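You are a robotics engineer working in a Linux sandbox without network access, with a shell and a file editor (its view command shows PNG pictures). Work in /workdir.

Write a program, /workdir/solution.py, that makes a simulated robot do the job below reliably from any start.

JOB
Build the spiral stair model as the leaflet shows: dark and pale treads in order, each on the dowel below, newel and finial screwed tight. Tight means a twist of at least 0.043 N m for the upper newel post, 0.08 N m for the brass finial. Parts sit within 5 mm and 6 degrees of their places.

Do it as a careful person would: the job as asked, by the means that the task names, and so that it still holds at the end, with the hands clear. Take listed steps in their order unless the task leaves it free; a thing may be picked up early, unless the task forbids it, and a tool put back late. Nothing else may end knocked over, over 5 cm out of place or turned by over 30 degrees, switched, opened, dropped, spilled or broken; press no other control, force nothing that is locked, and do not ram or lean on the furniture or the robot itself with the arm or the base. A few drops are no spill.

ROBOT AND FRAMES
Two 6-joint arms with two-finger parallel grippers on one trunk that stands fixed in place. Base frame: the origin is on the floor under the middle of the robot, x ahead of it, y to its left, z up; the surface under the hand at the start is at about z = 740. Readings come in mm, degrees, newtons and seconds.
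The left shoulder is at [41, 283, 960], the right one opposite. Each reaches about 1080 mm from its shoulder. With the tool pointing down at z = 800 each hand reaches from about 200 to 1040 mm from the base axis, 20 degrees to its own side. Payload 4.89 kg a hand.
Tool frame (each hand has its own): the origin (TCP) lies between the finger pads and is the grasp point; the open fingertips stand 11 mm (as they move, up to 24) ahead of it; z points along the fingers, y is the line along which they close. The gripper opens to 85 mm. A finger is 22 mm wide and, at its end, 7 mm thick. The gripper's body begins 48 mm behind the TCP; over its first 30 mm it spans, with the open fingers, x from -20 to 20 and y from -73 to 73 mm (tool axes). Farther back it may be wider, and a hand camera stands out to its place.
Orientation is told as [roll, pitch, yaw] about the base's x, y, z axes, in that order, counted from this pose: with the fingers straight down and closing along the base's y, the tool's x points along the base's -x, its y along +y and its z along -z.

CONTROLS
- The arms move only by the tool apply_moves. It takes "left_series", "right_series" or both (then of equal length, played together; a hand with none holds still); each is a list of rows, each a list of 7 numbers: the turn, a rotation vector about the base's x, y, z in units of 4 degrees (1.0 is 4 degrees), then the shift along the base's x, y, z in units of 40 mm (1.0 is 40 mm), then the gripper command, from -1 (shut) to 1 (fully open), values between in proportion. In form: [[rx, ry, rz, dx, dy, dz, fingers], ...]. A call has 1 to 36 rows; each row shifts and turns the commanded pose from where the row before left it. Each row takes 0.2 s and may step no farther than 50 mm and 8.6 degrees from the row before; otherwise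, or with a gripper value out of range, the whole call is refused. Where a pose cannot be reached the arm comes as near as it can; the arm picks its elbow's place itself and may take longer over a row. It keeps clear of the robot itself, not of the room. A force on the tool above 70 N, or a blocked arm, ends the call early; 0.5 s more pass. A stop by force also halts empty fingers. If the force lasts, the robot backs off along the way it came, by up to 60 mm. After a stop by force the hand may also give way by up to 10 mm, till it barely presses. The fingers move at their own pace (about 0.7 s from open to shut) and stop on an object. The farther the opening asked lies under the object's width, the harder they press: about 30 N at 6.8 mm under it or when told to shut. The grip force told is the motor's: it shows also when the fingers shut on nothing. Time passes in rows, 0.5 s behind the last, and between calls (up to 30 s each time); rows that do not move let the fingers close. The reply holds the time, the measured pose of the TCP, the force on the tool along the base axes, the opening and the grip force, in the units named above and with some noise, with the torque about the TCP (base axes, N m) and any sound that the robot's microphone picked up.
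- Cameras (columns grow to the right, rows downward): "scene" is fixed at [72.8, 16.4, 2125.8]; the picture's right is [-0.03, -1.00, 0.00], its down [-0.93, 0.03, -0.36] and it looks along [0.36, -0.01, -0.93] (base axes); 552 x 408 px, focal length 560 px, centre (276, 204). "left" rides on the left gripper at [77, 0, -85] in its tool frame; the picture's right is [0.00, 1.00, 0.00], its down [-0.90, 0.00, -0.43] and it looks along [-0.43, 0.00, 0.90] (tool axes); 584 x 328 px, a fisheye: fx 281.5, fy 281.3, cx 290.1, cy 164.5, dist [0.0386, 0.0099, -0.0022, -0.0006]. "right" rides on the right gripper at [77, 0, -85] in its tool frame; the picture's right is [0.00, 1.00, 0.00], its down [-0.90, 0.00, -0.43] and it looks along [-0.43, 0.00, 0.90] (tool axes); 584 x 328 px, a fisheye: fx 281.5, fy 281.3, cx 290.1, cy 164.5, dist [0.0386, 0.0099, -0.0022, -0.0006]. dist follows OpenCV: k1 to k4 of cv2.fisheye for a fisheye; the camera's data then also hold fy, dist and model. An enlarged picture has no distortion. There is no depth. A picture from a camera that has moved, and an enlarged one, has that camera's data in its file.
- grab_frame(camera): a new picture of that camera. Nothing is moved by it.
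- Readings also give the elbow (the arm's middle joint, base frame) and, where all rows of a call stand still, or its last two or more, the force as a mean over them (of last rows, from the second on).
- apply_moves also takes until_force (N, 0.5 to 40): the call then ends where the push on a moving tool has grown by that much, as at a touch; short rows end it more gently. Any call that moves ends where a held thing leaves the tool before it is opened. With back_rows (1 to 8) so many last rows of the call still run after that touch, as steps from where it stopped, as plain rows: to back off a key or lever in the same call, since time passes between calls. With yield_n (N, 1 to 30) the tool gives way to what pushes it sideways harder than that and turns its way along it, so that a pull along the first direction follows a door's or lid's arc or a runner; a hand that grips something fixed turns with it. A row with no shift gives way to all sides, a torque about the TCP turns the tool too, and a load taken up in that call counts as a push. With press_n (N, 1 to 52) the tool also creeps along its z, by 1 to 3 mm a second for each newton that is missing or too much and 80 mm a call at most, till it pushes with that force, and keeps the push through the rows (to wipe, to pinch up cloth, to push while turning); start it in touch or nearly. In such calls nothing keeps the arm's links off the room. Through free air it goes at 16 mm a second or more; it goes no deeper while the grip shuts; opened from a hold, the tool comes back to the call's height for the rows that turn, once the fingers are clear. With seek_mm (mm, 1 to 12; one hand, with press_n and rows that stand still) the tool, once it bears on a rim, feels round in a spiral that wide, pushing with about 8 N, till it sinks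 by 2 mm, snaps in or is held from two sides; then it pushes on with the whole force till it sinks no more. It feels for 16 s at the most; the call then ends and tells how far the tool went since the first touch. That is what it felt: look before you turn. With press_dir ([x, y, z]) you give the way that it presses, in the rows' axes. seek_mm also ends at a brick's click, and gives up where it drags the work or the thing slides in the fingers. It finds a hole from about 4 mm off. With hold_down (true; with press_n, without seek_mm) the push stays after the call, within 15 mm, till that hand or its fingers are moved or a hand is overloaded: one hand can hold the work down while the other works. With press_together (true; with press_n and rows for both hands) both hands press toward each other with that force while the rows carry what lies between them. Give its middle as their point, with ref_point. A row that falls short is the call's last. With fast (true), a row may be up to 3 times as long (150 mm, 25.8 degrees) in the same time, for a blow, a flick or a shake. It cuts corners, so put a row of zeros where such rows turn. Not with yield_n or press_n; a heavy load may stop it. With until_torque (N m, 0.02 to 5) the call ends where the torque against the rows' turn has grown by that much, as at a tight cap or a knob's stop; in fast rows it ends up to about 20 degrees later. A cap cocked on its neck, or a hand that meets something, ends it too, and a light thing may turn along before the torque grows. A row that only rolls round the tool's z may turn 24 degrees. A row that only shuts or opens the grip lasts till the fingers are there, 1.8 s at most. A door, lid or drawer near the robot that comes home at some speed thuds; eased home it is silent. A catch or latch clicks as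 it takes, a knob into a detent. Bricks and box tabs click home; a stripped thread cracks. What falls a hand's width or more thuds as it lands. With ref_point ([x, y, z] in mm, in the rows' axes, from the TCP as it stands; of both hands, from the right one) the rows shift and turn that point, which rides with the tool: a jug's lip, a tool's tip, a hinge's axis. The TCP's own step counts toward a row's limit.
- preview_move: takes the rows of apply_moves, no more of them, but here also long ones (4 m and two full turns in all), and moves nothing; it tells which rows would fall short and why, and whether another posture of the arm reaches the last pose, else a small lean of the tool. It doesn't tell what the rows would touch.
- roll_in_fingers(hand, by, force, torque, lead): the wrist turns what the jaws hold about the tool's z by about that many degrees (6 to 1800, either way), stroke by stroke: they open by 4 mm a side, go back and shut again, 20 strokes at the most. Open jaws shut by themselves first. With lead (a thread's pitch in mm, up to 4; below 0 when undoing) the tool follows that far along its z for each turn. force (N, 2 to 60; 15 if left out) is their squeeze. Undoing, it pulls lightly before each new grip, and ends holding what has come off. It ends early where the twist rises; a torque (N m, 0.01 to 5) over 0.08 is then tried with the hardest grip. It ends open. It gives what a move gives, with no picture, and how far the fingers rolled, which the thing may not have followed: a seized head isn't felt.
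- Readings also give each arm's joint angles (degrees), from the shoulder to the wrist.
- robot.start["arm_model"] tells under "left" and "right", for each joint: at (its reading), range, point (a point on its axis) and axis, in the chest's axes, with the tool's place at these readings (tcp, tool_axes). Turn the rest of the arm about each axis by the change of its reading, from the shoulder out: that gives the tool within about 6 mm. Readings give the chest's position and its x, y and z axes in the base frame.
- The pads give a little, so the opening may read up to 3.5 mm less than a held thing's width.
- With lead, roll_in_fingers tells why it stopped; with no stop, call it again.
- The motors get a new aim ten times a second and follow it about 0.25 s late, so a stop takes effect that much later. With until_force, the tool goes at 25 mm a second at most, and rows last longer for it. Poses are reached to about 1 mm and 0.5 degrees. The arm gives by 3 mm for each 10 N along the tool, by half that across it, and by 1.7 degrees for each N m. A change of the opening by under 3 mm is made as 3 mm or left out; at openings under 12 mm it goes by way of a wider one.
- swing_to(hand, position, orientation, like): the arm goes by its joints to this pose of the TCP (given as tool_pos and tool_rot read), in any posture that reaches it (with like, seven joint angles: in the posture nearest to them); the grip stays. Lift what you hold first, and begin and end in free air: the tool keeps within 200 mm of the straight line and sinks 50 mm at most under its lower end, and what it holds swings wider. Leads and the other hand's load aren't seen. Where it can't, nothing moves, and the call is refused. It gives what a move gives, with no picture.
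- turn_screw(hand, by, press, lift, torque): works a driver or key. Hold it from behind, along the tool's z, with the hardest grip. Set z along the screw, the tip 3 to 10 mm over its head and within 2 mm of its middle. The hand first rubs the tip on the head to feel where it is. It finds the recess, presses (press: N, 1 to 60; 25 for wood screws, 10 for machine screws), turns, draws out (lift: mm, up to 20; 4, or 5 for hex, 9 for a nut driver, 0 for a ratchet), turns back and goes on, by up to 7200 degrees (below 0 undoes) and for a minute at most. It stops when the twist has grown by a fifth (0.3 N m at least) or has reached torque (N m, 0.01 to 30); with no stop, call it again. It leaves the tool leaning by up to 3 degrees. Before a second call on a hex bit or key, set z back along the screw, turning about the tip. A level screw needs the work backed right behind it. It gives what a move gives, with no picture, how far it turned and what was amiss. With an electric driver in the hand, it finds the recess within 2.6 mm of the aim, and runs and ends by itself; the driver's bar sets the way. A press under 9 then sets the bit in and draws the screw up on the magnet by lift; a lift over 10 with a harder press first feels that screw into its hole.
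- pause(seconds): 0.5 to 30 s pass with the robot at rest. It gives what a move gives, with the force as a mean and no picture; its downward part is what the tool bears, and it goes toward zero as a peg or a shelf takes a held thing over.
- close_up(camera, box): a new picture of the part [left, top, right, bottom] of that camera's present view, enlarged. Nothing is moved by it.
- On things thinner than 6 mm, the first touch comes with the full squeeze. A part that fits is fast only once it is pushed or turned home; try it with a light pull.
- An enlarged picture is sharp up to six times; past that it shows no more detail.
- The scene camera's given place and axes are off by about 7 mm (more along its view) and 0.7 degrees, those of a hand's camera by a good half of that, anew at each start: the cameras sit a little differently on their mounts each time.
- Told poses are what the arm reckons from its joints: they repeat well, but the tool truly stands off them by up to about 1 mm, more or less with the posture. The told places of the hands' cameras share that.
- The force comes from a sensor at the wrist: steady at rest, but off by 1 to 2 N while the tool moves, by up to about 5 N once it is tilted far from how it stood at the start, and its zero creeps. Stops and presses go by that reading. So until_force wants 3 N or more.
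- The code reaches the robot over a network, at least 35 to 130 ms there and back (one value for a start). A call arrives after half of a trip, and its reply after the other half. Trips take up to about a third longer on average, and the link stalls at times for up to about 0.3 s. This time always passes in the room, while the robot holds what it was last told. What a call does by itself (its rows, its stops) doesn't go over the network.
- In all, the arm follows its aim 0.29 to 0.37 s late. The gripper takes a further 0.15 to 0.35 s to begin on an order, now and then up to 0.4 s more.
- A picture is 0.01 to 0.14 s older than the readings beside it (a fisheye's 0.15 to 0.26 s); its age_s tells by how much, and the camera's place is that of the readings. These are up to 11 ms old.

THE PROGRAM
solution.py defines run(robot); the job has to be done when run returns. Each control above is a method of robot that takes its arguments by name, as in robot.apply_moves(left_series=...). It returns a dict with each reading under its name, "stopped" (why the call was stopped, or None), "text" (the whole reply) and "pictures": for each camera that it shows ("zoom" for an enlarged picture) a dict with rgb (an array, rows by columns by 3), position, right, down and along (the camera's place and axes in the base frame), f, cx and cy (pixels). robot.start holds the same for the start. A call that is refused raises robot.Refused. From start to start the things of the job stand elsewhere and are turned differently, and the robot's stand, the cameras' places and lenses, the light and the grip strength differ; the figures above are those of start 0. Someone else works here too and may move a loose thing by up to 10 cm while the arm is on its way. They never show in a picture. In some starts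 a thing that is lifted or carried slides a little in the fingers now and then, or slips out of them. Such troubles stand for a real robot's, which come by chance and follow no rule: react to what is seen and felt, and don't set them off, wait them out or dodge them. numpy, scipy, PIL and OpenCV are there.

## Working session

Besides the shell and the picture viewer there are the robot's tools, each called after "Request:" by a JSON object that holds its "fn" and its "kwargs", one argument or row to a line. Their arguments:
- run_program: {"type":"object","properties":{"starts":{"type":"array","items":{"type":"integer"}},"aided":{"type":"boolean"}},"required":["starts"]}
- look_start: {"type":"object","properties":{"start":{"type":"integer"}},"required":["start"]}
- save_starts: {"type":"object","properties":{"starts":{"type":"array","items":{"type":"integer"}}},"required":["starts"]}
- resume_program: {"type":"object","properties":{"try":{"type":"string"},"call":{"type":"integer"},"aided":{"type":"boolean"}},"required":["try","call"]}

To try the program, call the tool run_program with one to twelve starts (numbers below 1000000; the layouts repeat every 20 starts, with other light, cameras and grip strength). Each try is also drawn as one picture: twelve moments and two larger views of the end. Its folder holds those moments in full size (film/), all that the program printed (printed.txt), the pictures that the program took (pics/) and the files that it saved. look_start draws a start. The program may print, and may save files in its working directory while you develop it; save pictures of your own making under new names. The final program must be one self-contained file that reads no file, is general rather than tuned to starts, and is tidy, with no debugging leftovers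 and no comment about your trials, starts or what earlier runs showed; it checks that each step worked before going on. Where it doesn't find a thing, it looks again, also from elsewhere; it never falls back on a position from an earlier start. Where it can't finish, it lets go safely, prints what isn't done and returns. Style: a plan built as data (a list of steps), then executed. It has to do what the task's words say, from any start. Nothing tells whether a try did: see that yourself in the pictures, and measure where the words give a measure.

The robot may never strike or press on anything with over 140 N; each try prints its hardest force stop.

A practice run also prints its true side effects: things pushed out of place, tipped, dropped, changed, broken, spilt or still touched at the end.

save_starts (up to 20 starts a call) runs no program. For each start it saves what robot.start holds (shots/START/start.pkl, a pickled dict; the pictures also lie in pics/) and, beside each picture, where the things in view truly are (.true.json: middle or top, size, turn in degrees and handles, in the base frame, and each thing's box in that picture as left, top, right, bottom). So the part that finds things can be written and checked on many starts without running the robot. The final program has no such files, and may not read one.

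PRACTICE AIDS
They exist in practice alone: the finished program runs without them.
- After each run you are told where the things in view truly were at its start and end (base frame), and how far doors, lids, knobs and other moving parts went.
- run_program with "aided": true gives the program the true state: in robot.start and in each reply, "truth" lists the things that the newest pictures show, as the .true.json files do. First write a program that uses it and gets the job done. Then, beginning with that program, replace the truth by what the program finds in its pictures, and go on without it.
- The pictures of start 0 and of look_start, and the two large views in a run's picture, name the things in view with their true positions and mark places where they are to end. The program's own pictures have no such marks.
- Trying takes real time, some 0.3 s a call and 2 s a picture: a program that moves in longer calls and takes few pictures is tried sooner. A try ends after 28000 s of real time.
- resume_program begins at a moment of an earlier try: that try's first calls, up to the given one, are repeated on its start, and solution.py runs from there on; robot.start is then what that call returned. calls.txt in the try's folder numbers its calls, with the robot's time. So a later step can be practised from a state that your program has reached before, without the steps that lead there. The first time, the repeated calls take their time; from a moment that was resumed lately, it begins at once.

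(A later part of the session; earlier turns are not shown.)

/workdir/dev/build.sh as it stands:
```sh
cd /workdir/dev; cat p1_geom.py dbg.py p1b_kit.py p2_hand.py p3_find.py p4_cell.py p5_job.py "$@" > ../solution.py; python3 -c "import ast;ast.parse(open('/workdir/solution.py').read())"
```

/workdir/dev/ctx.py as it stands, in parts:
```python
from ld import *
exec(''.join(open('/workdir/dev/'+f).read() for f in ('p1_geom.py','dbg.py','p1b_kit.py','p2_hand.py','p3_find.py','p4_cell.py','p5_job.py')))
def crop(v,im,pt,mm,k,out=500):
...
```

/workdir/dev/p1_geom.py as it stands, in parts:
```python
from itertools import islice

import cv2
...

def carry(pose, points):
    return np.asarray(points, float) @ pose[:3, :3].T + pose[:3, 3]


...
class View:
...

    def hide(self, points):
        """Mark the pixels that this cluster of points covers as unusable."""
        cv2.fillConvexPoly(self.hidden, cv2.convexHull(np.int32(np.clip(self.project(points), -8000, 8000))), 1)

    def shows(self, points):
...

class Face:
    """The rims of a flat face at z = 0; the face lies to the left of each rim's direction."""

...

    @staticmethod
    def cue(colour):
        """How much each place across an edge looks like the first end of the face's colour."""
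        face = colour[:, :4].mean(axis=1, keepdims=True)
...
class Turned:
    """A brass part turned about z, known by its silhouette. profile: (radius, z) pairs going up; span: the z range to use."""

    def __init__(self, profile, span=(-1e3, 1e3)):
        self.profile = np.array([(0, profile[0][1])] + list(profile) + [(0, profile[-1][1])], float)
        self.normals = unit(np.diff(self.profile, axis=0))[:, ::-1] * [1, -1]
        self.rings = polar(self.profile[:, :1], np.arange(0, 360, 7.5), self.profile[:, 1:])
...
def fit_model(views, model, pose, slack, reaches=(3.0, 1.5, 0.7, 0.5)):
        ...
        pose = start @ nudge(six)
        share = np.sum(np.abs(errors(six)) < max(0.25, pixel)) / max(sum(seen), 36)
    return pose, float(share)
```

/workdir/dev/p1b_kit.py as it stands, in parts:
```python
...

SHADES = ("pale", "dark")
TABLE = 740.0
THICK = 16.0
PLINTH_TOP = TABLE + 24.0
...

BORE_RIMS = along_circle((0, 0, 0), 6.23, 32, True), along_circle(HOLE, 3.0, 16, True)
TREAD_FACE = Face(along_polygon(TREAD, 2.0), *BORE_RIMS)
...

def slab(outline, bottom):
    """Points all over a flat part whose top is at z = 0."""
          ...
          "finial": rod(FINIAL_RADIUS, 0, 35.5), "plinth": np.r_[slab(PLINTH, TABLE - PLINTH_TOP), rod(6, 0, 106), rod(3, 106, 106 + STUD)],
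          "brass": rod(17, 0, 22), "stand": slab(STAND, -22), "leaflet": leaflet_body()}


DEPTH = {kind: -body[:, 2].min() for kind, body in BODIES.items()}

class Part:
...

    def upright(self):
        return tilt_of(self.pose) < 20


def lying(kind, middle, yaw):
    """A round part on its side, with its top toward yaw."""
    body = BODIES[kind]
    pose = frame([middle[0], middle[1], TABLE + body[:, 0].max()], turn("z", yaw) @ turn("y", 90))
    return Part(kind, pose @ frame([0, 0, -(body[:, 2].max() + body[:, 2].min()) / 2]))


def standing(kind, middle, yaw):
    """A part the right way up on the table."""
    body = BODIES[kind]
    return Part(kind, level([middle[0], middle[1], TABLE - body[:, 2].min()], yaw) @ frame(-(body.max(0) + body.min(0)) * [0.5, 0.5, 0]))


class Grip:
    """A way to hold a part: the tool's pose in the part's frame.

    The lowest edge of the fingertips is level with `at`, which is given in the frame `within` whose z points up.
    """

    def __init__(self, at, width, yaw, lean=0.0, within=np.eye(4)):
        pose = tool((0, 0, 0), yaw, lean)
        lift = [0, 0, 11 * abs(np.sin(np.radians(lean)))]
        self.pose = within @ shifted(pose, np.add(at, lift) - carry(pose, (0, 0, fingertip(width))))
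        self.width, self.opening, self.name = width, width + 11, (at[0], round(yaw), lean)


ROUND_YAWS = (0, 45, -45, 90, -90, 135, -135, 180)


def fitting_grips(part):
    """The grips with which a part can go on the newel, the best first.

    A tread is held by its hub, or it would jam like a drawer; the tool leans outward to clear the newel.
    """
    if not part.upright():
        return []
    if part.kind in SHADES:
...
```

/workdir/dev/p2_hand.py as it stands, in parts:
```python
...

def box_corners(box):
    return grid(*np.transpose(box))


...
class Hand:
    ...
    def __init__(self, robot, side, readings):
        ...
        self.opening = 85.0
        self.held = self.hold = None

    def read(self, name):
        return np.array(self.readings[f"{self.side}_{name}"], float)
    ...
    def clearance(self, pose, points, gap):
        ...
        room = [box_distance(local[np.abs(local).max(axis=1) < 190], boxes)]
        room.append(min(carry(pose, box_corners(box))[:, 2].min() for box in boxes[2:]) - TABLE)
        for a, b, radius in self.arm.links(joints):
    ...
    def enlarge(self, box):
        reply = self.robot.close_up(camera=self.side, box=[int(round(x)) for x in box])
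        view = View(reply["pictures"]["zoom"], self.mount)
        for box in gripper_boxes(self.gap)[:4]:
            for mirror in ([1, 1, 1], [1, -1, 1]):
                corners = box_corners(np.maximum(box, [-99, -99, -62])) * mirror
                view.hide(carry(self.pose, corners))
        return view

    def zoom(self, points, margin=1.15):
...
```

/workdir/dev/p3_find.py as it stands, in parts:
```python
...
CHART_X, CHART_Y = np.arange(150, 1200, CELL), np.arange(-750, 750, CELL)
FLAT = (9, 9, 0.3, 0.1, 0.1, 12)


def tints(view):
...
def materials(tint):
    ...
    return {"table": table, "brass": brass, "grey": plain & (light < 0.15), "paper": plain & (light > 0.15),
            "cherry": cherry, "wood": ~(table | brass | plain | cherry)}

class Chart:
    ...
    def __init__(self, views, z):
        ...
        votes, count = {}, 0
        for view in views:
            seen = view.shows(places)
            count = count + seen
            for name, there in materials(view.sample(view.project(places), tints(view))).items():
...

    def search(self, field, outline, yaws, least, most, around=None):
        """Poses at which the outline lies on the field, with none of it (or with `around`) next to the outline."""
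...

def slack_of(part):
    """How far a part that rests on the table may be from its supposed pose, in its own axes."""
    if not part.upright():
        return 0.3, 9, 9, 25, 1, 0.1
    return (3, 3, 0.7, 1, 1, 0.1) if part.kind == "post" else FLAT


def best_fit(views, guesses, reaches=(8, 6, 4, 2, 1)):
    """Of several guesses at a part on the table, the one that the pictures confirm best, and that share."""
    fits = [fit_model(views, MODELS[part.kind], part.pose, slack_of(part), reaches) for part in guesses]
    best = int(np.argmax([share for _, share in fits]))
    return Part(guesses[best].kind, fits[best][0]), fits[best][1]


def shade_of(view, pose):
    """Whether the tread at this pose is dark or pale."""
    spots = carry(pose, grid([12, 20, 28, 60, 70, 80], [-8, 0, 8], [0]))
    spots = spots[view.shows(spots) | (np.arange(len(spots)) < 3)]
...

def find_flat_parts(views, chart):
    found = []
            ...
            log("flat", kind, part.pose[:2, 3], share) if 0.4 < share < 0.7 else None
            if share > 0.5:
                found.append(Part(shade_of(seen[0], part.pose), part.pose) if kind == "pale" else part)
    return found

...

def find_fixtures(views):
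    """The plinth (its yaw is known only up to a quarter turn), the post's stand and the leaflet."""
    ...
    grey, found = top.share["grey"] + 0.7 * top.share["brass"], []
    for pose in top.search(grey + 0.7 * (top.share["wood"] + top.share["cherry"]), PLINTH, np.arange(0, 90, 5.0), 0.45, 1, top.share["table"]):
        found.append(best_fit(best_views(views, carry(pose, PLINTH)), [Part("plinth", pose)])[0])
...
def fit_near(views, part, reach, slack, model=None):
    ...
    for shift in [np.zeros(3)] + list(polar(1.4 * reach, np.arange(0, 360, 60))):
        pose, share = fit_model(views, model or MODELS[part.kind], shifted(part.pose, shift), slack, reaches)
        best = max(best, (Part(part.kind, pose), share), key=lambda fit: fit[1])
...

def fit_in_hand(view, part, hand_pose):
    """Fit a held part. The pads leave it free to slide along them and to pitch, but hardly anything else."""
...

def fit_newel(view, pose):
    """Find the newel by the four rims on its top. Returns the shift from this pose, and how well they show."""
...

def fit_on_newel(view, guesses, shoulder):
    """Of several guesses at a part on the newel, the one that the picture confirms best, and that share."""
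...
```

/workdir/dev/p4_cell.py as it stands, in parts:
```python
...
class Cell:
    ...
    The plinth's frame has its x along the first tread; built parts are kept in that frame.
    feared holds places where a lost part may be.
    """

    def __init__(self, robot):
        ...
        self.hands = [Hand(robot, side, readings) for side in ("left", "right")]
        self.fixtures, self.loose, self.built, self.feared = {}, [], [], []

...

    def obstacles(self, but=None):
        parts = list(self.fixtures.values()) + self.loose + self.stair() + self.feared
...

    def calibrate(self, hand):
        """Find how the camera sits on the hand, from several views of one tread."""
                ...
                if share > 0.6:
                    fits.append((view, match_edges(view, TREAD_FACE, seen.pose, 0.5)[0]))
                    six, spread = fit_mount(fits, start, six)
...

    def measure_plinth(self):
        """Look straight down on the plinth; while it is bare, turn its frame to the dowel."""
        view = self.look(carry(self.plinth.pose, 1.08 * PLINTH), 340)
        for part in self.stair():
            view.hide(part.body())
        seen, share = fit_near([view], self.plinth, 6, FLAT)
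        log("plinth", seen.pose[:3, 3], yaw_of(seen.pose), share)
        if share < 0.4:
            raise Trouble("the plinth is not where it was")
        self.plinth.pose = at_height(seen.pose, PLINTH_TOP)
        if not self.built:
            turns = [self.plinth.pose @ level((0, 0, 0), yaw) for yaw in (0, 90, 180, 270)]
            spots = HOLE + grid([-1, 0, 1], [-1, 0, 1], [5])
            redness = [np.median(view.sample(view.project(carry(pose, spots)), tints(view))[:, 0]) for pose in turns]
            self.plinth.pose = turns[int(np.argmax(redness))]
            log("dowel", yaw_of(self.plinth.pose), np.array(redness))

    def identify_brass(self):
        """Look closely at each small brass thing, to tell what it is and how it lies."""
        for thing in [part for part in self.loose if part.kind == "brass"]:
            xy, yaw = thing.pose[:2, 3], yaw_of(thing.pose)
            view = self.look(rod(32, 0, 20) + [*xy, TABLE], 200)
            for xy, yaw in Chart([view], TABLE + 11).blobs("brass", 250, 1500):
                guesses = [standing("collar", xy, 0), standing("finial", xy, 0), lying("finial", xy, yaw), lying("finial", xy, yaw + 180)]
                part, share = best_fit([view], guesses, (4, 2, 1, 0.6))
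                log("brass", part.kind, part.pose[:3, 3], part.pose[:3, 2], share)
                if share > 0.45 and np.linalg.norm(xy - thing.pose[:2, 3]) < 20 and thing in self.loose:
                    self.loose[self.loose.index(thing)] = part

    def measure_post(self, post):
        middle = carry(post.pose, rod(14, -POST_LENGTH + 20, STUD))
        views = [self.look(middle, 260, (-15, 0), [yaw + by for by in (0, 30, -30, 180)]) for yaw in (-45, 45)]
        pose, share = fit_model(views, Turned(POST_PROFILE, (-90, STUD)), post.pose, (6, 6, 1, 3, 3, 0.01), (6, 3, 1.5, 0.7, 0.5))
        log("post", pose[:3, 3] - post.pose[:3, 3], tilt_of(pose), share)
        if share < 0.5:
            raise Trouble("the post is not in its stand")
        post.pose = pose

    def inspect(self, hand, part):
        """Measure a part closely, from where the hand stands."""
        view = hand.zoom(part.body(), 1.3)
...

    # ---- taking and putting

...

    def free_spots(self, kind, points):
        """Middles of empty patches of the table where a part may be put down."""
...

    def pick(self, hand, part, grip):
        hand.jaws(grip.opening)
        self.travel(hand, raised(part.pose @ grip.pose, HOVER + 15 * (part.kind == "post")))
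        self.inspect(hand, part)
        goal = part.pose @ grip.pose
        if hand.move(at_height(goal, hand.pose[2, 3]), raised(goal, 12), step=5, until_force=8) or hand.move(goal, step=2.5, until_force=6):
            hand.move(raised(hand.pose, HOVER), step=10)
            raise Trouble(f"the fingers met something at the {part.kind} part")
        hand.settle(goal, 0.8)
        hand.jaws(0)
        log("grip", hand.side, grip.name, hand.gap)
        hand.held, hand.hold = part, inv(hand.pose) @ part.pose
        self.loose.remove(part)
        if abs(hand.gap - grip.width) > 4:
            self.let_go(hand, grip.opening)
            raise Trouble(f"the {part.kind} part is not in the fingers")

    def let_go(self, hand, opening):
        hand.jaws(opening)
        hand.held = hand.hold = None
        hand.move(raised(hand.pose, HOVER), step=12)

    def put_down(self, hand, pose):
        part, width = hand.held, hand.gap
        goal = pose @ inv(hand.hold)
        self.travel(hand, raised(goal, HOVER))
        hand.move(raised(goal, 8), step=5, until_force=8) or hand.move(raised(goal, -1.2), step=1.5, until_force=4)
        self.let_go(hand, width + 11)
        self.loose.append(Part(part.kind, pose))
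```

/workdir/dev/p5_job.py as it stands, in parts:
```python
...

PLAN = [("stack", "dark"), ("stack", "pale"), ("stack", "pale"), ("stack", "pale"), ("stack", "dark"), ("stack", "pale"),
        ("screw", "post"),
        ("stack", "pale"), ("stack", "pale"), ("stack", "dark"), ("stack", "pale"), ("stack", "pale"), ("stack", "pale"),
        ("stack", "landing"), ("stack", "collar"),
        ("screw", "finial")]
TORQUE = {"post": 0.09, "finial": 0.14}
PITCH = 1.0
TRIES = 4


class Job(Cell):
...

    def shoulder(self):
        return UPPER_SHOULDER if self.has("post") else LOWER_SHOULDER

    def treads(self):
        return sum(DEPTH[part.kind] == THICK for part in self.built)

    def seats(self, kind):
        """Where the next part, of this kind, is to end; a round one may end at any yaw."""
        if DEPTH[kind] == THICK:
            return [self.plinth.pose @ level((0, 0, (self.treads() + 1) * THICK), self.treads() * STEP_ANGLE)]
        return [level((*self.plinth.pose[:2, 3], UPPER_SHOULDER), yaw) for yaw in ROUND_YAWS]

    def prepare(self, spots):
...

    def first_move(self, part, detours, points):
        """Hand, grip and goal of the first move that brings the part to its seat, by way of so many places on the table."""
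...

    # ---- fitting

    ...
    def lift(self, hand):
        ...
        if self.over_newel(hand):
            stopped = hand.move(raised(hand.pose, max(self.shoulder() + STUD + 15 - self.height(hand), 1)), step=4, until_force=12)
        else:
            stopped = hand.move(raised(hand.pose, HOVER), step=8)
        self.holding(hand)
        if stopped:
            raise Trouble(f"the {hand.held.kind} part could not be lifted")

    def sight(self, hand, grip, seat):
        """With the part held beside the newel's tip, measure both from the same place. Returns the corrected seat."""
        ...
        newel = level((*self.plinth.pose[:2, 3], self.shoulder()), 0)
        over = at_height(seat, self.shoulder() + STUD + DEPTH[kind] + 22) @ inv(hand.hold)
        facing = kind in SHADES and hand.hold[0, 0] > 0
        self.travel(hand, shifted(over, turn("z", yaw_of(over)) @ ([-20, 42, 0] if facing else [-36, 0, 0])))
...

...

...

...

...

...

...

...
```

```bash
cd /workdir/dev; mkdir -p bak1; cp p*.py x_run.py bak1/; python3 - <<'E'
import re
def sub(f,a,b,n=1):
    s=open(f).read(); assert s.count(a)>=1,(f,a); assert n==0 or s.count(a)==n,(f,a,s.count(a)); open(f,'w').write(s.replace(a,b))
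f='p1_geom.py'
sub(f,"from itertools import islice\n","from copy import copy\nfrom itertools import islice, product\n")
sub(f,'''def carry(pose, points):''','''def backed(pose, by):
    """A tool pose drawn back upward, along the pads."""
    closing = pose[:3, 1]
    return shifted(pose, by * unit([0, 0, 1] - closing[2] * closing))


def carry(pose, points):''')
sub(f,'''    def hide(self, points):
        """Mark the pixels that this cluster of points covers as unusable."""
        cv2.fillConvexPoly(self.hidden, cv2.convexHull(np.int32(np.clip(self.project(points), -8000, 8000))), 1)
''','''    def without(self, bodies):
        """The same view, with the pixels that these clusters of points cover marked as unusable."""
        view = copy(self)
        view.hidden = self.hidden.copy()
        for points in bodies:
            cv2.fillConvexPoly(view.hidden, cv2.convexHull(np.int32(np.clip(self.project(points), -8000, 8000))), 1)
        return view
''')
s=open(f).read()
a=s.index('class Face:'); b=s.index('    @staticmethod\n    def cue(colour):\n        """How much')
s=s[:a]+'''class Faces:
    """Flat faces, each as (normal, rims); seen from outside, a face lies to the left of its rims' directions."""

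    tolerance = 0.25

    def __init__(self, *faces):
        rims = [(points, directions, np.tile(normal, (len(points), 1))) for normal, rims in faces for points, directions in rims]
        self.points, self.directions, self.normals = (np.concatenate(part) for part in zip(*rims))

    def edges(self, view, pose):
        """Model points on the rims of the faces in view, and the outward direction of each in the picture."""
        def image(points):
            return view.project(carry(pose, points))

        facing = np.sum(unit(carry(inv(pose), view.pose[:3, 3]) - self.points) * self.normals, axis=1) > 0.3
        points, directions = self.points[facing], self.directions[facing]
        normal = unit(image(points + 0.1 * directions) - image(points))[:, ::-1] * [1, -1]
        outward = image(points + 0.1 * np.cross(directions, self.normals[facing])) - image(points)
        return points, normal * np.sign(np.sum(outward * normal, axis=1))[:, None]

'''+s[b:]
s=s.replace('''span: the z range to use."""

''','''span: the z range to use."""

    tolerance = 0.5

''')
s=s.replace("max(0.25, pixel)","max(model.tolerance, pixel)")
open(f,'w').write(s)

f='p1b_kit.py'
s=open(f).read()
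a=s.index('BORE_RIMS ='); b=s.index('def slab(')
s=s[:a]+'''UP = np.array([0, 0, 1.0])
BORES = [along_circle((0, 0, 0), 6.23, 32, True), along_circle(HOLE, 3.0, 16, True)]


def top_face(outline):
    return UP, [along_polygon(outline, 2.0)] + BORES


def all_faces(outline):
    """Top, underside and walls of a tread or landing."""
    faces = [top_face(outline), (-UP, [(points - THICK * UP, -directions) for points, directions in top_face(outline)[1]])]
    for a, b in zip(outline, np.roll(outline, -1, axis=0)):
        points, directions = along_polygon(np.array([b, a, a - THICK * UP, b - THICK * UP]), 2.0)
        sharp = (directions[:, 2] == 0) | ((points[:, 0] > 85) & (np.linalg.norm(b - a) > 20))
        faces.append((np.cross(unit(b - a), UP), [(points[sharp], directions[sharp])]))
    return faces


OUTLINES = {"pale": TREAD, "dark": TREAD, "landing": LANDING}
SOLIDS = {kind: Faces(*all_faces(outline)) for kind, outline in OUTLINES.items()}
MODELS = {kind: Faces(top_face(outline)) for kind, outline in OUTLINES.items()}
MODELS.update(plinth=Faces((UP, [along_polygon(PLINTH, 5.0)])),
              collar=Faces((UP, [along_circle((0, 0, 0), 13.0, 64), along_circle((0, 0, 0), 6.2, 32, True)])),
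              post=Turned(POST_PROFILE), finial=Turned(FINIAL_PROFILE))


'''+s[b:]
s=s.replace('''"brass": rod(17, 0, 22), "stand"''','''"brass": rod(17, 0, 22), "wood": rod(30, 0, 45), "stand"''')
s=s.replace('''leaflet_body()}


DEPTH''','''leaflet_body()}
DEPTH''')
a=s.index('    def upright(self):')
s=s[:a]+'''    def upright(self):
        return tilt_of(self.pose) < 20

    def astray(self):
        """Whether this is a tread or landing that does not lie flat on the table."""
        return self.kind in OUTLINES and (tilt_of(self.pose) > 3 or self.pose[2, 3] > TABLE + THICK + 3)


STANDING, LYING = np.eye(3), turn("y", 90)


def resting(kind, middle, yaw, attitude=STANDING, floor=TABLE):
    """A part that touches the floor in this attitude, with its middle over that place."""
    body = BODIES[kind] @ attitude.T
    low, high = body.min(0), body.max(0)
    return Part(kind, level([*middle[:2], floor], yaw) @ frame(-np.r_[(low + high)[:2] / 2, low[2]], attitude))


class Grip:
    """A way to hold a part: the tool's pose in the part's frame, and the attitude in which the part is put down.

    The lowest edge of the fingertips is level with `at`, which is given in the frame `within` whose z points up.
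    """

    def __init__(self, at, width, yaw, lean=0.0, within=np.eye(4), attitude=STANDING):
        pose = tool((0, 0, 0), yaw, lean)
        lift = [0, 0, 11 * abs(np.sin(np.radians(lean)))]
        self.pose = within @ shifted(pose, np.add(at, lift) - carry(pose, (0, 0, fingertip(width))))
        self.width, self.opening, self.attitude = width, width + 11, attitude
        self.name = (at[0], round(yaw), lean)


ROUND_YAWS = (0, 45, -45, 90, -90, 135, -135, 180)
DIAMETER = {"collar": 26.0, "post": 12.0, "finial": 2 * FINIAL_RADIUS}


def grips_from_above(part, finial_height, leans):
    height = {"collar": 2.5 - COLLAR_HEIGHT, "post": -42, "finial": finial_height}[part.kind]
    return [Grip((0, 0, height), DIAMETER[part.kind], yaw - yaw_of(part.pose), lean) for lean in leans for yaw in ROUND_YAWS]


def fitting_grips(part):
    """The grips with which a part can go on the newel, the best first.

    A tread is held by its hub, or it would jam like a drawer; the tool leans outward to clear the newel.
    """
    if not part.upright():
        return []
    if part.kind in SHADES:
        return [Grip((x, 0, 3 - THICK), 32.5, yaw, lean) for x, yaw, leans in ((-9, 0, (32, 15, 48, 0)), (0, 180, (30, 15, 44))) for lean in leans]
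    if part.kind == "landing":
        return [Grip((12, 11, -11), 54.0, 0, lean) for lean in (0, 12, -12)]
    return grips_from_above(part, 5, (0, 15) if part.kind == "collar" else (0,))


def moving_grips(part):
    """The grips with which a part can be moved on the table, stood up, or tipped so that it falls the right way up."""
    leans, up = (0, 15, -15, 30, -30), part.pose[2, :3]
    if part.kind in DIAMETER:
        if part.upright():
            return grips_from_above(part, 3, leans)
        width, foot = DIAMETER[part.kind], -74 if part.kind == "post" else 0
        ways = [(13, 180, -30), (11, 0, 60), (13, 0, 0), (13, 180, 0), (13, 180, 25), (13, 0, 25)]
        return [Grip((foot + x, 0, 2.2 - width / 2), width, yaw, lean, frame(axes=LYING.T)) for x, yaw, lean in ways]
    if abs(up[1]) > 0.7:
        side = np.sign(up[1])
        within = frame((0, 0, -THICK / 2), turn("x", -90 * side))
        return [Grip((x, 0, -2), THICK, yaw, lean, within, turn("x", 48 * side))
                for lean in leans[:3] for x in ((62, 20) if part.kind in SHADES else (20,)) for yaw in (0, 180)]
    y, width = (0, 33.0) if part.kind in SHADES else (11, 54.0)
    if up[2] < 0:
        within = frame((0, 0, -THICK), turn("x", 180))
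        return [Grip((12, -y, 5 - THICK), width, 180, lean, within, turn("y", pitch)) for lean, pitch in ((60, 60), (45, 62), (30, 64))]
    if part.kind == "landing":
        return [Grip((23, y, -11), width, yaw, lean) for lean in leans[:3] for yaw in (0, 180)]
    return [Grip((x, y, z - THICK), width + 0.1 * x, yaw, lean) for z in (2.5, 7) for x in (40, 10, 75) for lean in leans for yaw in (0, 180)]
'''
open(f,'w').write(s)

f='p2_hand.py'
sub(f,"room.append(min(carry(pose, box_corners(box))[:, 2].min() for box in boxes[2:]) - TABLE)",
"room.append(carry(pose, gripper_corners(boxes))[..., 2].min() - TABLE + 1.5)")
sub(f,'''def box_corners(box):
    return grid(*np.transpose(box))
''','''def gripper_corners(boxes):
    """The eight corners of each box and of its twin."""
    corners = np.where(grid([0, 1], [0, 1], [0, 1]), boxes[:, None, 1], boxes[:, None, 0])
    return np.r_[corners, corners * [1, -1, 1]]
''')
sub(f,'''        view = View(reply["pictures"]["zoom"], self.mount)
        for box in gripper_boxes(self.gap)[:4]:
            for mirror in ([1, 1, 1], [1, -1, 1]):
                corners = box_corners(np.maximum(box, [-99, -99, -62])) * mirror
                view.hide(carry(self.pose, corners))
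        return view
''','''        fingers = gripper_corners(np.maximum(gripper_boxes(self.gap)[:4], [-99, -99, -62]))
        return View(reply["pictures"]["zoom"], self.mount).without(carry(self.pose, fingers))
''')
sub(f,'''self.held = self.hold = None

    def read''','''self.held = self.hold = self.taken_at = None

    def read''')
E
grep -h "^inspect" ../runs/020*/log.txt | awk '{print $2,$NF}' | sort -k1,1 -k2,2n | awk '{a[$1]=a[$1]" "$2} END{for(k in a)print k,a[k]}' | cut -c1-400; grep -h "^flat" ../runs/020*/log.txt | head -20; grep -n "TROUBLE" ../runs/020_start101/log.txt | head -3;  grep -n "state" ../runs/020_start101/log.txt | head -3
```

```text
finial  0.00 0.47 0.52 0.53 0.54 0.59 0.60 0.61 0.62 0.71 0.75 0.78
dark  0.82 0.87 0.88 0.89 0.93 0.93 0.94 0.94 0.94 0.94 0.96 0.96 0.96 0.97 0.98 0.98 0.99 0.99 1.00 1.00 1.00 1.00
landing  0.85 0.87
pale  0.96 0.98 0.99 0.99 0.99 0.99 0.99 0.99 0.99 0.99 1.00 1.00 1.00 1.00 1.00 1.00 1.00 1.00 1.00 1.00 1.00 1.00 1.00 1.00 1.00 1.00 1.00 1.00 1.00 1.00 1.00 1.00 1.00 1.00 1.00 1.00 1.00 1.00 1.00 1.00 1.00 1.00 1.00 1.00 1.00 1.00 1.00 1.00 1.00 1.00 1.00 1.00 1.00 1.00 1.00 1.00 1.00 1.00 1.00 1.00 1.00 1.00 1.00
post  0.65 0.66 0.66 0.66 0.66 0.67 0.68 0.71 0.72 0.73 0.73 0.73 0.73 0.73 0.74 0.74 0.76 0.76
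collar  1.00 1.00
flat pale [612.7 -188.1] 0.68
flat pale [632.1 -781.1] 0.44
flat pale [644.5 -781.5] 0.48
flat pale [778.7 -347.1] 0.69
flat pale [619.3 669.2] 0.40
flat pale [645.7 657.5] 0.42
flat pale [881.6 -766.3] 0.57
flat pale [668.5 639.7] 0.41
flat pale [635.0 641.3] 0.40
flat pale [644.0 641.5] 0.45
flat pale [784.7 641.2] 0.40
flat pale [385.0 743.7] 0.43
flat pale [703.9 743.0] 0.41
flat pale [388.6 -321.1] 0.70
flat pale [782.5 -708.9] 0.41
flat pale [684.2 382.4] 0.40
```

```bash
cd /workdir/dev; python3 - <<'E'
def sub(f,a,b,n=1):
    s=open(f).read(); assert s.count(a)>=1,(f,a); assert n==0 or s.count(a)==n,(f,a,s.count(a)); open(f,'w').write(s.replace(a,b))
def between(f,a,b,new):
    s=open(f).read(); i=s.index(a); j=s.index(b,i) if b else len(s); open(f,'w').write(s[:i]+new+s[j:])
f='p3_find.py'
sub(f,'''            "cherry": cherry, "wood": ~(table | brass | plain | cherry)}''','''            "cherry": cherry, "tread": ~(table | brass | plain | cherry), "wood": ~(table | brass | plain)}''')
sub(f,'''    def search(self, field''','''    def on_table(self, xy):
        ring = polar(np.array([[70], [100]]), np.arange(0, 360, 10)).reshape(-1, 3)[:, :2] + xy
        return self.at("table", ring).mean() > 0.25

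    def search(self, field''')
between(f,'def slack_of(part):','def shade_of','''def slack_of(part):
    """How far a part that is at rest may be from its supposed pose, in its own axes."""
    if part.astray():
        return 3, 3, 3, 2, 2, 2
    if not part.upright():
        return 0.3, 9, 9, 25, 1, 0.01
    return {"post": (3, 3, 0.7, 1, 1, 0.01), "finial": FLAT[:5] + (0.01,), "collar": FLAT[:5] + (0.01,)}.get(part.kind, FLAT)


def best_fit(views, guesses, reaches=(8, 6, 4, 2, 1)):
    """Of several guesses at a part at rest, the one that the pictures confirm best, and that share."""
    fits = [fit_model(views, MODELS[part.kind], part.pose, slack_of(part), reaches) for part in guesses]
    best = int(np.argmax([share for _, share in fits]))
    return Part(guesses[best].kind, fits[best][0]), fits[best][1]


''')
between(f,'def find_flat_parts','def find_fixtures','''def find_flat_parts(views):
    """The treads and the landing, where they lie flat on the table."""
    chart, found = Chart(views, TABLE + 9), []
    for kind, material, most in (("pale", "tread", 18), ("landing", "cherry", 3)):
        for pose in chart.search(chart.share[material], OUTLINES[kind], np.arange(0, 360, 7.5), 0.4, most):
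            guess = Part(kind, at_height(pose, TABLE + THICK))
            if chart.on_table(guess.middle()[:2]):
                seen = best_views(views, carry(guess.pose, OUTLINES[kind]), 1)
                part, share = best_fit(seen, [guess, end_for_end(guess)])
                log("flat", kind, part.pose[:2, 3], share) if share < 0.75 else None
                if share > 0.6:
                    found.append(Part(shade_of(seen[0], part.pose), part.pose) if kind == "pale" else part)
    return found


def find_standing_post(views, stand):
    """The post, if it stands in its stand or on the table."""
    field = np.mean([Chart(views, TABLE + z).share["brass"] for z in (35, 60, 85, 105)], axis=0)
    field = cv2.GaussianBlur(field, (0, 0), 1.5)
    i, j = np.unravel_index(field.argmax(), field.shape)
    xy = np.array([CHART_X[i], CHART_Y[j]])
    log("standing post", xy, field.max(), stand.pose[:2, 3] if stand else None)
    in_stand = stand is not None and np.linalg.norm(stand.pose[:2, 3] - xy) < 15
    return [resting("post", xy, 0, floor=TABLE + 3.5 * in_stand)] if field.max() > 0.5 else []


def find_unknown(views, material, plinth):
    """Things of this material on the table or the plinth; a close look has to tell what they are and how they lie."""
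    chart = Chart(views, TABLE + 14)
    return [Part(material, level([*xy, TABLE], yaw)) for xy, yaw in chart.blobs(material, *AREAS[material])
            if chart.on_table(xy) or np.linalg.norm(xy - plinth.pose[:2, 3]) < 135]


''')
sub(f,'FLAT = (9, 9, 0.3, 0.1, 0.1, 12)\n','FLAT = (9, 9, 0.3, 0.1, 0.1, 12)\nAREAS = {"brass": (250, 2500), "wood": (500, 12000)}\n')
sub(f,'''grey + 0.7 * (top.share["wood"] + top.share["cherry"])''','''grey + 0.7 * top.share["wood"]''')
sub(f,'''model or MODELS[part.kind], shifted(part.pose, shift)''','''model or MODELS[part.kind], shifted(part.pose, shift)''')
between(f,'def fit_in_hand','def fit_newel','''def fit_stray(views, kind, xy, floor):
    """Fit a tread or landing that lies any way up near this place, on the floor or on other things."""
    chart, fits = Chart(views[:1], floor + 20), []
    wall = np.array([[-16, -9, 0], [92, -9, 0], [92, 9, 0], [-16, 9, 0]])
    for outline, rolls in ((OUTLINES[kind], (0, 180)), (wall, (90, -90))):
        for place in chart.search(chart.share["wood"], outline, np.arange(0, 180 if rolls[0] else 360, 5.0), 0.25, 2):
            middle = carry(place, (outline.max(0) + outline.min(0)) / 2)
            for roll, end, (rise, pitch) in product(rolls, (0, 180), ((0, 0), (0, 13), (0, -13), (18, 0))):
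                if np.linalg.norm(middle[:2] - xy) < 50:
                    guess = resting(kind, middle, yaw_of(place) + end, turn("y", pitch) @ turn("x", roll), floor + rise)
                    fits.append(fit_model(views, SOLIDS[kind], guess.pose, (9, 9, 9, 15, 10, 10), (8, 6, 4, 2, 1)))
    pose, share = max(fits, key=lambda fit: fit[1], default=(np.eye(4), 0.0))
    return Part(kind, pose), share


def fit_in_hand(view, part, hand_pose):
    """Fit a held part. The pads leave it free to slide along them and to pitch, but hardly anything else."""
    heading = part.pose if part.kind in OUTLINES else part.pose @ level((0, 0, 0), yaw_of(inv(part.pose) @ hand_pose))
    pads = hand_pose @ frame((0, 0, 12))
    best, slack = (part, 0.0), (1.5, 1, 0.7, 0.15, 1.0, 3 if part.kind in OUTLINES else 0.01)
    for pitch in (0, 8, -8, 16, -16, 28, -28, 42, -42):
        guess = Part(part.kind, pads @ frame(axes=turn("y", pitch)) @ inv(pads) @ heading)
        best = max(best, fit_near([view], guess, 3, np.add(slack, [0, 0, 0, 0, 3 * bool(pitch), 0])), key=lambda fit: fit[1])
        if best[1] > 0.6:
            break
    return Part(part.kind, best[0].pose @ inv(heading) @ part.pose), best[1]


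''')
between(f,'def fit_on_newel',None,'''def newel_top(pose, shoulder):
    """The body of what stands of the newel above this pose."""
    return carry(at_height(pose, shoulder), np.r_[rod(6.5, min(pose[2, 3] - shoulder, 0), 0), rod(3.5, 0, STUD)])


def fit_on_newel(view, guesses, shoulder):
    """Of several guesses at a part on the newel, the one that the picture confirms best, and that share."""
    kind, fits = guesses[0].kind, []
    model = Turned(POST_PROFILE, (-50, STUD)) if kind == "post" else MODELS[kind]
    for guess in guesses:
        covers = [newel_top(guess.pose, shoulder)] if isinstance(model, Faces) and guess.pose[2, 3] < shoulder + STUD else []
        fits.append(fit_model([view.without(covers)], model, guess.pose, (0.7, 0.7, 3, 0.3, 0.3, 4 if kind in OUTLINES else 0.01)))
    pose, share = max(fits, key=lambda fit: fit[1])
    return Part(kind, pose), share
''')

f='p4_cell.py'
sub(f,'''    feared holds places where a lost part may be.
''','''    feared holds places where a lost part may be, doubted those where a part was not found as it should be.
''')
sub(f,'''self.fixtures, self.loose, self.built, self.feared = {}, [], [], []''','''self.fixtures, self.loose, self.built, self.feared, self.doubted = {}, [], [], [], []''')
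sub(f,'''    def obstacles(self, but=None):''','''    def shoulder(self):
        return UPPER_SHOULDER if self.has("post") else LOWER_SHOULDER

    def missing(self, kinds):
        """How many parts of these kinds are neither built in nor known to lie about."""
        return sum(kind in kinds for _, kind in PLAN) - sum(part.kind in kinds for part in self.built + self.loose)

    def model_bodies(self):
        """The bodies of the newel and of what is built on it."""
        return [carry(self.plinth.pose, rod(10, 0, self.shoulder() + STUD - PLINTH_TOP))] + [part.body() for part in self.stair()]

    def obstacles(self, but=None):''')
between(f,'''        for view in views:
            for part in self.stair():
                view.hide''','    def calibrate','''        views = [view.without(self.model_bodies() + [part.body() for part in [found.get("leaflet")] if part]) for view in views]
        self.loose = [part for part in find_flat_parts(views) if all(np.linalg.norm(part.middle() - at) > 30 for at in self.doubted)]
        self.doubted = []
        views = [view.without([carry(part.pose, HANDRAIL) for part in self.loose if part.kind == "landing"]) for view in views]
        if not self.has("post"):
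            self.loose += find_standing_post(views, found.get("stand"))
        views = [view.without([carry(part.pose, rod(11, -POST_LENGTH, STUD)) for part in self.loose if part.kind == "post"]) for view in views]
        self.loose += find_unknown(views, "brass", self.plinth)
        if self.missing(OUTLINES) > 0:
            self.loose += find_unknown([view.without(self.flat_bodies()) for view in views], "wood", self.plinth)
        log("stock", " ".join(part.kind[:2] for part in self.loose))

    def flat_bodies(self):
        return [part.body() for part in self.loose if part.kind in OUTLINES]

''')
sub(f,"match_edges(view, TREAD_FACE, seen.pose, 0.5)","match_edges(view, MODELS[part.kind], seen.pose, 0.5)")
between(f,'    def measure_plinth','    # ---- taking and putting','''    def measure_plinth(self):
        """Look straight down on the top tread, or on the plinth; while that is bare, turn its frame to the dowel."""
        stair = self.stair()
        for mark in [part for part in stair if part.kind in OUTLINES][-1:] + [self.plinth]:
            if mark is self.plinth:
                view = self.look(carry(mark.pose, 1.08 * PLINTH), 340)
                covers = self.model_bodies()
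            else:
                view = self.look(carry(mark.pose, 1.2 * OUTLINES[mark.kind]), 240)
                covers = [newel_top(mark.pose, self.shoulder())]
            seen, share = fit_near([view.without(covers)], mark, 6, FLAT)
            log("plinth by", mark.kind, (inv(mark.pose) @ seen.pose)[:3, 3], yaw_of(inv(mark.pose) @ seen.pose), share)
            if share > 0.45:
                break
        else:
            raise Trouble("the plinth is not where it was")
        pose = seen.pose @ inv(mark.pose) @ self.plinth.pose
        self.plinth.pose = level((*pose[:2, 3], PLINTH_TOP), yaw_of(pose))
        if not stair:
            turns = [self.plinth.pose @ level((0, 0, 0), yaw) for yaw in (0, 90, 180, 270)]
            spots = HOLE + grid([-1, 0, 1], [-1, 0, 1], [5])
            redness = [np.median(view.sample(view.project(carry(pose, spots)), tints(view))[:, 0]) for pose in turns]
            self.plinth.pose = turns[int(np.argmax(redness))]
            log("dowel", yaw_of(self.plinth.pose), np.array(redness))

    def floor_at(self, xy):
        return PLINTH_TOP if np.abs(carry(inv(self.plinth.pose), [*xy, 0])[:2]).max() < PLINTH.max() else TABLE

    def identify_brass(self, thing):
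        """Look closely at a brass thing. Returns the part that it is, or None."""
        xy, long = thing.pose[:2, 3], self.missing(["post"]) > 0
        floor = self.floor_at(xy)
        view = self.look(rod(70 if long else 32, 0, 20) + [*xy, floor], 200).without(self.model_bodies())
        for middle, yaw in Chart([view], floor + 11).blobs("brass", *AREAS["brass"]):
            if np.linalg.norm(middle - xy) < 25:
                ways = [("collar", 0, STANDING), ("finial", 0, STANDING)] + list(product(["finial"] + long * ["post"], (0, 180), [LYING]))
                part, share = best_fit([view], [resting(kind, middle, yaw + end, way, floor) for kind, end, way in ways], (5, 3, 2, 1, 0.6))
                log("brass", part.kind, part.pose[:3, 3], part.pose[:3, 2], share)
                if share > 0.45:
                    return part
        return None

    def identify_wood(self, thing):
        """Look at a wooden thing from above and from three sides. Returns the part that it is, or None."""
        xy = thing.pose[:2, 3]
        points = rod(75, 0, 40) + [*xy, self.floor_at(xy)]
        views = [self.look(points, 260)]
        views += [self.look(points, 240, (-8, 5), [yaw + by for by in (0, 25, -25, 50, -50)]) for yaw in (0, 120, -120)]
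        views = [view.without(self.model_bodies()) for view in views]
        log("wood at", xy, "t", self.hands[0].readings["time"])
        kinds = [kind for kind, like in (("pale", SHADES), ("landing", ["landing"])) if self.missing(like) > 0]
        part, share = max((fit_stray(views, kind, xy, self.floor_at(xy)) for kind in kinds), key=lambda fit: fit[1], default=(None, 0))
        log("wood", part and part.kind, part and part.pose[:3, 3], part and part.pose[2, :3], share)
        if share < 0.45:
            return None
        return Part(shade_of(views[0], part.pose), part.pose) if part.kind in SHADES else part

    def identify(self, kind):
        """Look closely at all unknown wooden things, and at brass ones until a part of this kind is among them."""
        for thing in list(self.loose):
            part = None
            if thing.kind == "wood":
                part = self.identify_wood(thing)
            elif thing.kind == "brass" and kind in DIAMETER and self.missing([kind]) > 0:
                part = self.identify_brass(thing)
            if part:
                self.loose[self.loose.index(thing)] = part

    def measure_post(self, post):
        """Measure a standing post from two sides."""
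        middle = carry(post.pose, rod(14, -POST_LENGTH + 20, STUD))
        views = [self.look(middle, 260, (-15, 0), [yaw + by for by in (0, 30, -30, 180)]) for yaw in (-45, 45)]
        seen, share = fit_near(views, post, 6, (6, 6, 1, 3, 3, 0.01), Turned(POST_PROFILE, (-90, STUD)))
        log("post", seen.pose[:3, 3] - post.pose[:3, 3], tilt_of(seen.pose), share)
        if share < 0.5:
            raise Trouble("the post is not where it was")
        post.pose = seen.pose

    def inspect(self, hand, part):
        """Measure a part closely, from where the hand stands."""
        view = hand.zoom(part.body(), 1.3)
        flat = part.kind in OUTLINES
        seen, share = fit_near([view], part, 5 if flat else 3, slack_of(part), SOLIDS[part.kind] if part.astray() else None)
        log("inspect", part.kind, seen.pose[:3, 3] - part.pose[:3, 3], difference(seen.pose, part.pose)[1], share)
        if share < (0.65 if flat and not part.astray() else 0.45) or (part.kind in SHADES and shade_of(view, seen.pose) != part.kind):
            self.doubted.append(part.middle())
            raise Trouble(f"the {part.kind} part is not where it was")
        if part.kind != "post" or not part.upright():
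            part.pose = seen.pose

''')
between(f,'''    @staticmethod
    def can_hold''','    def free_spots','''    @staticmethod
    def can_hold(hand, pose, grip, points, rises=(0, HOVER)):
        """Whether the hand can hold a part that has this pose, and come and go from above."""
        poses = [backed(pose @ grip.pose, rise) for rise in rises]
        return all(hand.arm.reaches(pose, 4.0) and hand.clearance(pose, points, grip.opening) > 2.5 for pose in poses)

''')
between(f,'    def pick(',None,'''    def pick(self, hand, part, grip):
        hand.jaws(grip.opening)
        self.travel(hand, backed(part.pose @ grip.pose, HOVER + 15 * (part.kind == "post" and part.upright())))
        self.inspect(hand, part)
        goal = part.pose @ grip.pose
        if hand.move(backed(goal, HOVER - 5), backed(goal, 12), step=5, until_force=8) or hand.move(goal, step=2.5, until_force=6):
            hand.move(backed(hand.pose, HOVER), step=10)
            self.doubted.append(part.middle())
            raise Trouble(f"the fingers met something at the {part.kind} part")
        hand.settle(goal, 0.8)
        hand.jaws(0)
        log("grip", hand.side, grip.name, hand.gap)
        hand.held, hand.hold, hand.taken_at = part, inv(hand.pose) @ part.pose, hand.pose
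        self.loose.remove(part)
        if abs(hand.gap - grip.width) > 4:
            self.let_go(hand, grip.opening)
            raise Trouble(f"the {part.kind} part is not in the fingers")

    @staticmethod
    def let_go(hand, opening):
        hand.jaws(opening)
        hand.held = hand.hold = None
        hand.move(backed(hand.pose, HOVER), step=12)

    def put_down(self, hand, pose):
        part, width = Part(hand.held.kind, pose), hand.gap
        goal = pose @ inv(hand.hold)
        self.travel(hand, raised(goal, HOVER))
        if hand.move(raised(goal, 8), step=3, until_force=6) and part.kind == "post" and hand.gap > 6:
            hand.play([hand.pose] * 3, press_n=8, seek_mm=5)
        hand.move(at_height(hand.pose, goal[2, 3] - 1.2), step=1.5, until_force=4)
        log("put down", hand.pose[:3, 3] - goal[:3, 3])
        if hand.gap < 6:
            raise Trouble(f"the {part.kind} part slipped out")
        self.let_go(hand, width + 11)
        self.loose.append(Part("wood", level([*part.middle()[:2], TABLE], 0)) if part.astray() else part)
''')

f='p5_job.py'
between(f,'PLAN = [','TORQUE =','')
sub('p1b_kit.py','''
SHADES = ("pale", "dark")
''','''
PLAN = [("stack", "dark"), ("stack", "pale"), ("stack", "pale"), ("stack", "pale"), ("stack", "dark"), ("stack", "pale"),
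        ("screw", "post"),
        ("stack", "pale"), ("stack", "pale"), ("stack", "dark"), ("stack", "pale"), ("stack", "pale"), ("stack", "pale"),
        ("stack", "landing"), ("stack", "collar"),
        ("screw", "finial")]

SHADES = ("pale", "dark")
''')
sub(f,"TRIES = 4\n","TRIES = 6\nAIMS = [np.zeros(3)] * 2 + list(polar(1.2, np.arange(0, 360, 90)))\n")
sub(f,'''    def shoulder(self):
        return UPPER_SHOULDER if self.has("post") else LOWER_SHOULDER

''','')
sub(f,"sum(DEPTH[part.kind] == THICK for part in self.built)","sum(part.kind in OUTLINES for part in self.built)")
sub(f,"        if DEPTH[kind] == THICK:\n","        if kind in OUTLINES:\n")
sub(f,"(0, 7, -7) if DEPTH[kind] == THICK else","(0, 7, -7) if kind in OUTLINES else")
between(f,'    def first_move','    # ---- fitting','''    def sighting_pose(self, hand, kind, hold, seat, points):
        """A tool pose that has the held part beside the newel's tip and both in the camera's view, or None."""
        over = at_height(seat, self.shoulder() + STUD + DEPTH[kind] + 22) @ inv(hold)
        facing = kind in SHADES and hold[0, 0] > 0
        for aside in [(-20, 42, 0), (-20, -42, 0)] if facing else [(-36, 0, 0), (-28, 30, 0), (-28, -30, 0)]:
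            pose = shifted(over, turn("z", yaw_of(over)) @ aside)
            if all(hand.arm.reaches(at, 2.0) and hand.clearance(at, points, 30) > 10 for at in (over, pose, raised(pose, 30))):
                return pose
        return None

    def first_move(self, part, detours, points):
        """Hand, grip and goal of the first move that brings the part to its seat, by way of so many places on the table."""
        if not detours:
            for hand, grip in self.takes(part, fitting_grips(part), points):
                for seat in self.seats(part.kind):
                    lift = self.shoulder() + STUD + DEPTH[part.kind] - seat[2, 3]
                    if self.can_hold(hand, seat, grip, points, (0, lift / 2, lift)):
                        if self.sighting_pose(hand, part.kind, inv(grip.pose), seat, points) is not None:
                            return hand, grip, seat
            return None
        if detours == 2 and (part.upright() or part.kind in OUTLINES):
            return None
        takes = list(islice(self.takes(part, moving_grips(part), points), 4))
        for xy, yaw in product(self.free_spots(part.kind, points)[:24] if takes else [], ROUND_YAWS):
            for hand, grip in takes:
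                there = resting(part.kind, xy, yaw, grip.attitude if detours == 1 else LYING)
                if self.can_hold(hand, there.pose, grip, points):
                    if self.first_move(resting(part.kind, xy, yaw) if detours == 1 else there, detours - 1, points):
                        return hand, grip, there.pose
                    break
        return None

    def fetch(self, kind):
        """Take a part of this kind, a stray one first, in a grip that fits it on the newel. Returns hand, grip and seat."""
        for _ in range(5):
            self.identify(kind)
            parts = [part for part in self.loose if part.kind == kind]
            if kind == "post" and parts and parts[0].upright() and parts[0].pose[2, 3] < LOWER_SHOULDER:
                self.measure_post(parts[0])
            parts.sort(key=lambda part: np.linalg.norm(part.middle() - self.plinth.pose[:3, 3]))
            choices = sorted(product(parts, range(3)), key=lambda choice: (not choice[0].astray(), choice[1]))
            moves = ((part, detours, self.first_move(part, detours, self.obstacles(part))) for part, detours in choices)
            part, detours, move = next((found for found in moves if found[2]), (None, 0, None))
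            if move is None:
                break
            hand, grip, goal = move
            self.tried.append((hand, part.pose @ grip.pose))
            self.pick(hand, part, grip)
            if not detours:
                return move
            self.lift(hand)
            self.put_down(hand, goal)
        self.tried = []
        raise Trouble(f"no {kind} part is to be had")

''')
sub(f,'''step=4, until_force=12)
        else:
            stopped = hand.move(raised(hand.pose, HOVER), step=8)
        self.holding(hand)
        if stopped:
            raise Trouble(f"the {hand.held.kind} part could not be lifted")
''','''step=4, until_force=12)
        else:
            stopped = hand.move(raised(hand.pose, HOVER), step=8)
        self.holding(hand)
        if stopped:
            raise Trouble(f"the {hand.held.kind} part could not be lifted")
        self.feared = []
''')
between(f,'''        over = at_height(seat, self.shoulder() + STUD + DEPTH[kind] + 22) @ inv(hand.hold)''','''        held = Part(kind, hand.pose @ hand.hold)''','''        pose = self.sighting_pose(hand, kind, hand.hold, seat, self.obstacles())
        if pose is None:
            raise Trouble(f"the {kind} part cannot be brought to the newel in this grip")
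        self.travel(hand, pose)
''')
sub(f,'''        if share > 0.5:
            hand.hold = inv(hand.pose) @ seen.pose
        if share <= 0.5 or''','''        if share > 0.45:
            hand.hold = inv(hand.pose) @ seen.pose
        if share <= 0.45 or''')
between(f,'    def sink(','    def release','''    def sink(self, hand, z, zero, step, limit):
        """Lower the held part's underside to z, giving way to side forces. False if something bears it up before."""
        side, stalls = np.zeros(3), 0
        for _ in range(20):
            before = self.height(hand)
            if before < z + 0.6 or stalls == 3:
                break
            stopped = hand.move(shifted(hand.pose, side - [0, 0, min(before - z, 5 * step)]), step=step, rest=2, until_force=limit)
            force = (hand.feel() if stopped else hand.read("mean force")) - zero
            self.holding(hand)
            side = np.clip(force * [0.1, 0.1, 0], -0.6, 0.6)
            stalls += bool(stopped) and self.height(hand) > before - 1
            log("   sink", self.height(hand) - z, force) if np.abs(force).max() > 4 else None
            if force[2] > 0.7 * limit or (stopped and force[2] > 1.5):
                hand.move(shifted(hand.pose, side + [0, 0, max(force[2] - 2, 0) / 4]), rest=0)
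                return False
        return self.height(hand) < z + 2

    def thread(self, hand, seat, rim):
        """Bring the held part over the newel and down past the rim at this z.

        Returns the force on the free hand, or None if the part does not go on.
        """
        def with_underside_at(z):
            return at_height(seat, z + DEPTH[kind]) @ inv(hand.hold)

        kind, tip = hand.held.kind, self.shoulder() + STUD
        self.feared = self.places_on_newel(kind)
        hand.move(at_height(with_underside_at(0), hand.pose[2, 3]), with_underside_at(tip + 4), step=20)
        hand.settle(with_underside_at(tip + 4))
        zero = hand.feel()
        self.holding(hand)
        if not hand.move(with_underside_at(rim + 3), step=2.5, until_force=6):
            hand.settle(with_underside_at(rim + 3))
            if self.sink(hand, rim - 4, zero, 1.5, 7):
                return zero
        log("missed", self.height(hand) - rim)
        return None

    def lower(self, hand, seat, zero):
        """Slide the held part down the newel and onto the dowel. False if it does not come down to its seat."""
        bottom, axis = seat[2, 3] - DEPTH[hand.held.kind], frame(seat[:3, 3])
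        log("on", (inv(seat) @ hand.pose @ hand.hold)[:2, 3])
        for twist in (2, -4, 6, -8, None):
            if self.sink(hand, bottom + DOWEL_HEIGHT + 2, zero, 4, 14):
                self.sink(hand, bottom - 3, zero, 1.5, 7)
            log("seat", self.height(hand) - bottom)
            if twist is None or not bottom + 3 < self.height(hand) < bottom + DOWEL_HEIGHT + 4:
                break
            hand.move(raised(hand.pose, 4), axis @ level((0, 0, 4), twist) @ inv(axis) @ hand.pose, step=4)
        return self.height(hand) < bottom + 3

''')
sub(f,"if share < 0.5 or max(difference(seen.pose, seat)) > 3.5:","if share < 0.45 or max(difference(seen.pose, seat)) > 4.5:")
between(f,'    def stack(','''        log("caught"''','''    def stack(self, kind):
        hand, grip, seat = self.fetch(kind)
        for aim in AIMS:
            self.lift(hand)
            seat = self.sight(hand, grip, seat)
            zero = self.thread(hand, shifted(seat, aim), self.shoulder())
            if zero is not None and self.lower(hand, seat, zero):
                return self.release(hand, grip, seat)
        raise Trouble(f"the {kind} part does not go down to its seat")

    def set_on_stud(self, hand, grip, seat):
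        """Lower the held part over the stud till its thread bears. Returns the corrected seat."""
        for aim in AIMS:
            self.lift(hand)
            seat = self.sight(hand, grip, seat)
            zero = self.thread(hand, shifted(seat, aim), self.shoulder() + STUD - 0.5)
            if zero is not None:
                self.sink(hand, self.shoulder(), zero, 1.0, 4)
                return seat
        raise Trouble(f"the {hand.held.kind} part does not go on the stud")

    def screw(self, kind):
        hand, grip, seat = self.fetch(kind)
        if not self.over_newel(hand):
            seat = self.set_on_stud(hand, grip, seat)
''')
sub(f,'''        if np.linalg.norm((hand.pose - self.plinth.pose)[:2, 3]) < 60:''','''        if self.ready and np.linalg.norm((hand.pose - self.plinth.pose)[:2, 3]) < 60:''')
sub(f,'''                self.put_down(hand, self.resting_place(hand))
                self.feared = []
''','''                self.put_down(hand, self.resting_place(hand))
''')
between(f,'''        if np.linalg.norm((part.pose - self.plinth.pose)[:2, 3]) > 60:''','''                if all(hand.clearance''','''        if part.kind == "post" and np.linalg.norm((hand.taken_at - self.plinth.pose)[:2, 3]) > 60:
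            return hand.taken_at @ hand.hold
        if np.linalg.norm((part.pose - self.plinth.pose)[:2, 3]) > 60:
            return part.pose
        for xy in self.free_spots(part.kind, points):
            for yaw in ROUND_YAWS:
                pose = resting(part.kind, xy, yaw).pose
''')
sub(f,'''            if kind not in TORQUE and max(difference(seen.pose, places[0].pose)) < 3:
                self.count_in(places[0])
            else:
                self.loose = [part for part in self.loose if part.kind != kind or kind in SHADES] + [seen]
''','''            self.loose = [part for part in self.loose if part.kind != "wood" and (part.kind != kind or kind in SHADES)]
            if kind not in TORQUE and max(difference(seen.pose, places[0].pose)) < 3.5:
                self.count_in(places[0])
            else:
                self.loose.append(seen)
''')
E
sed -i 's/standing(k,c,t\[.yaw.\])/resting(k,c,t["yaw"])/' t_plan.py; grep -n "hide(\|standing(\|lying(\|box_corners\|TREAD_FACE\|Face(" p*.py; sh build.sh x_run.py
```

```text
(no output)
```

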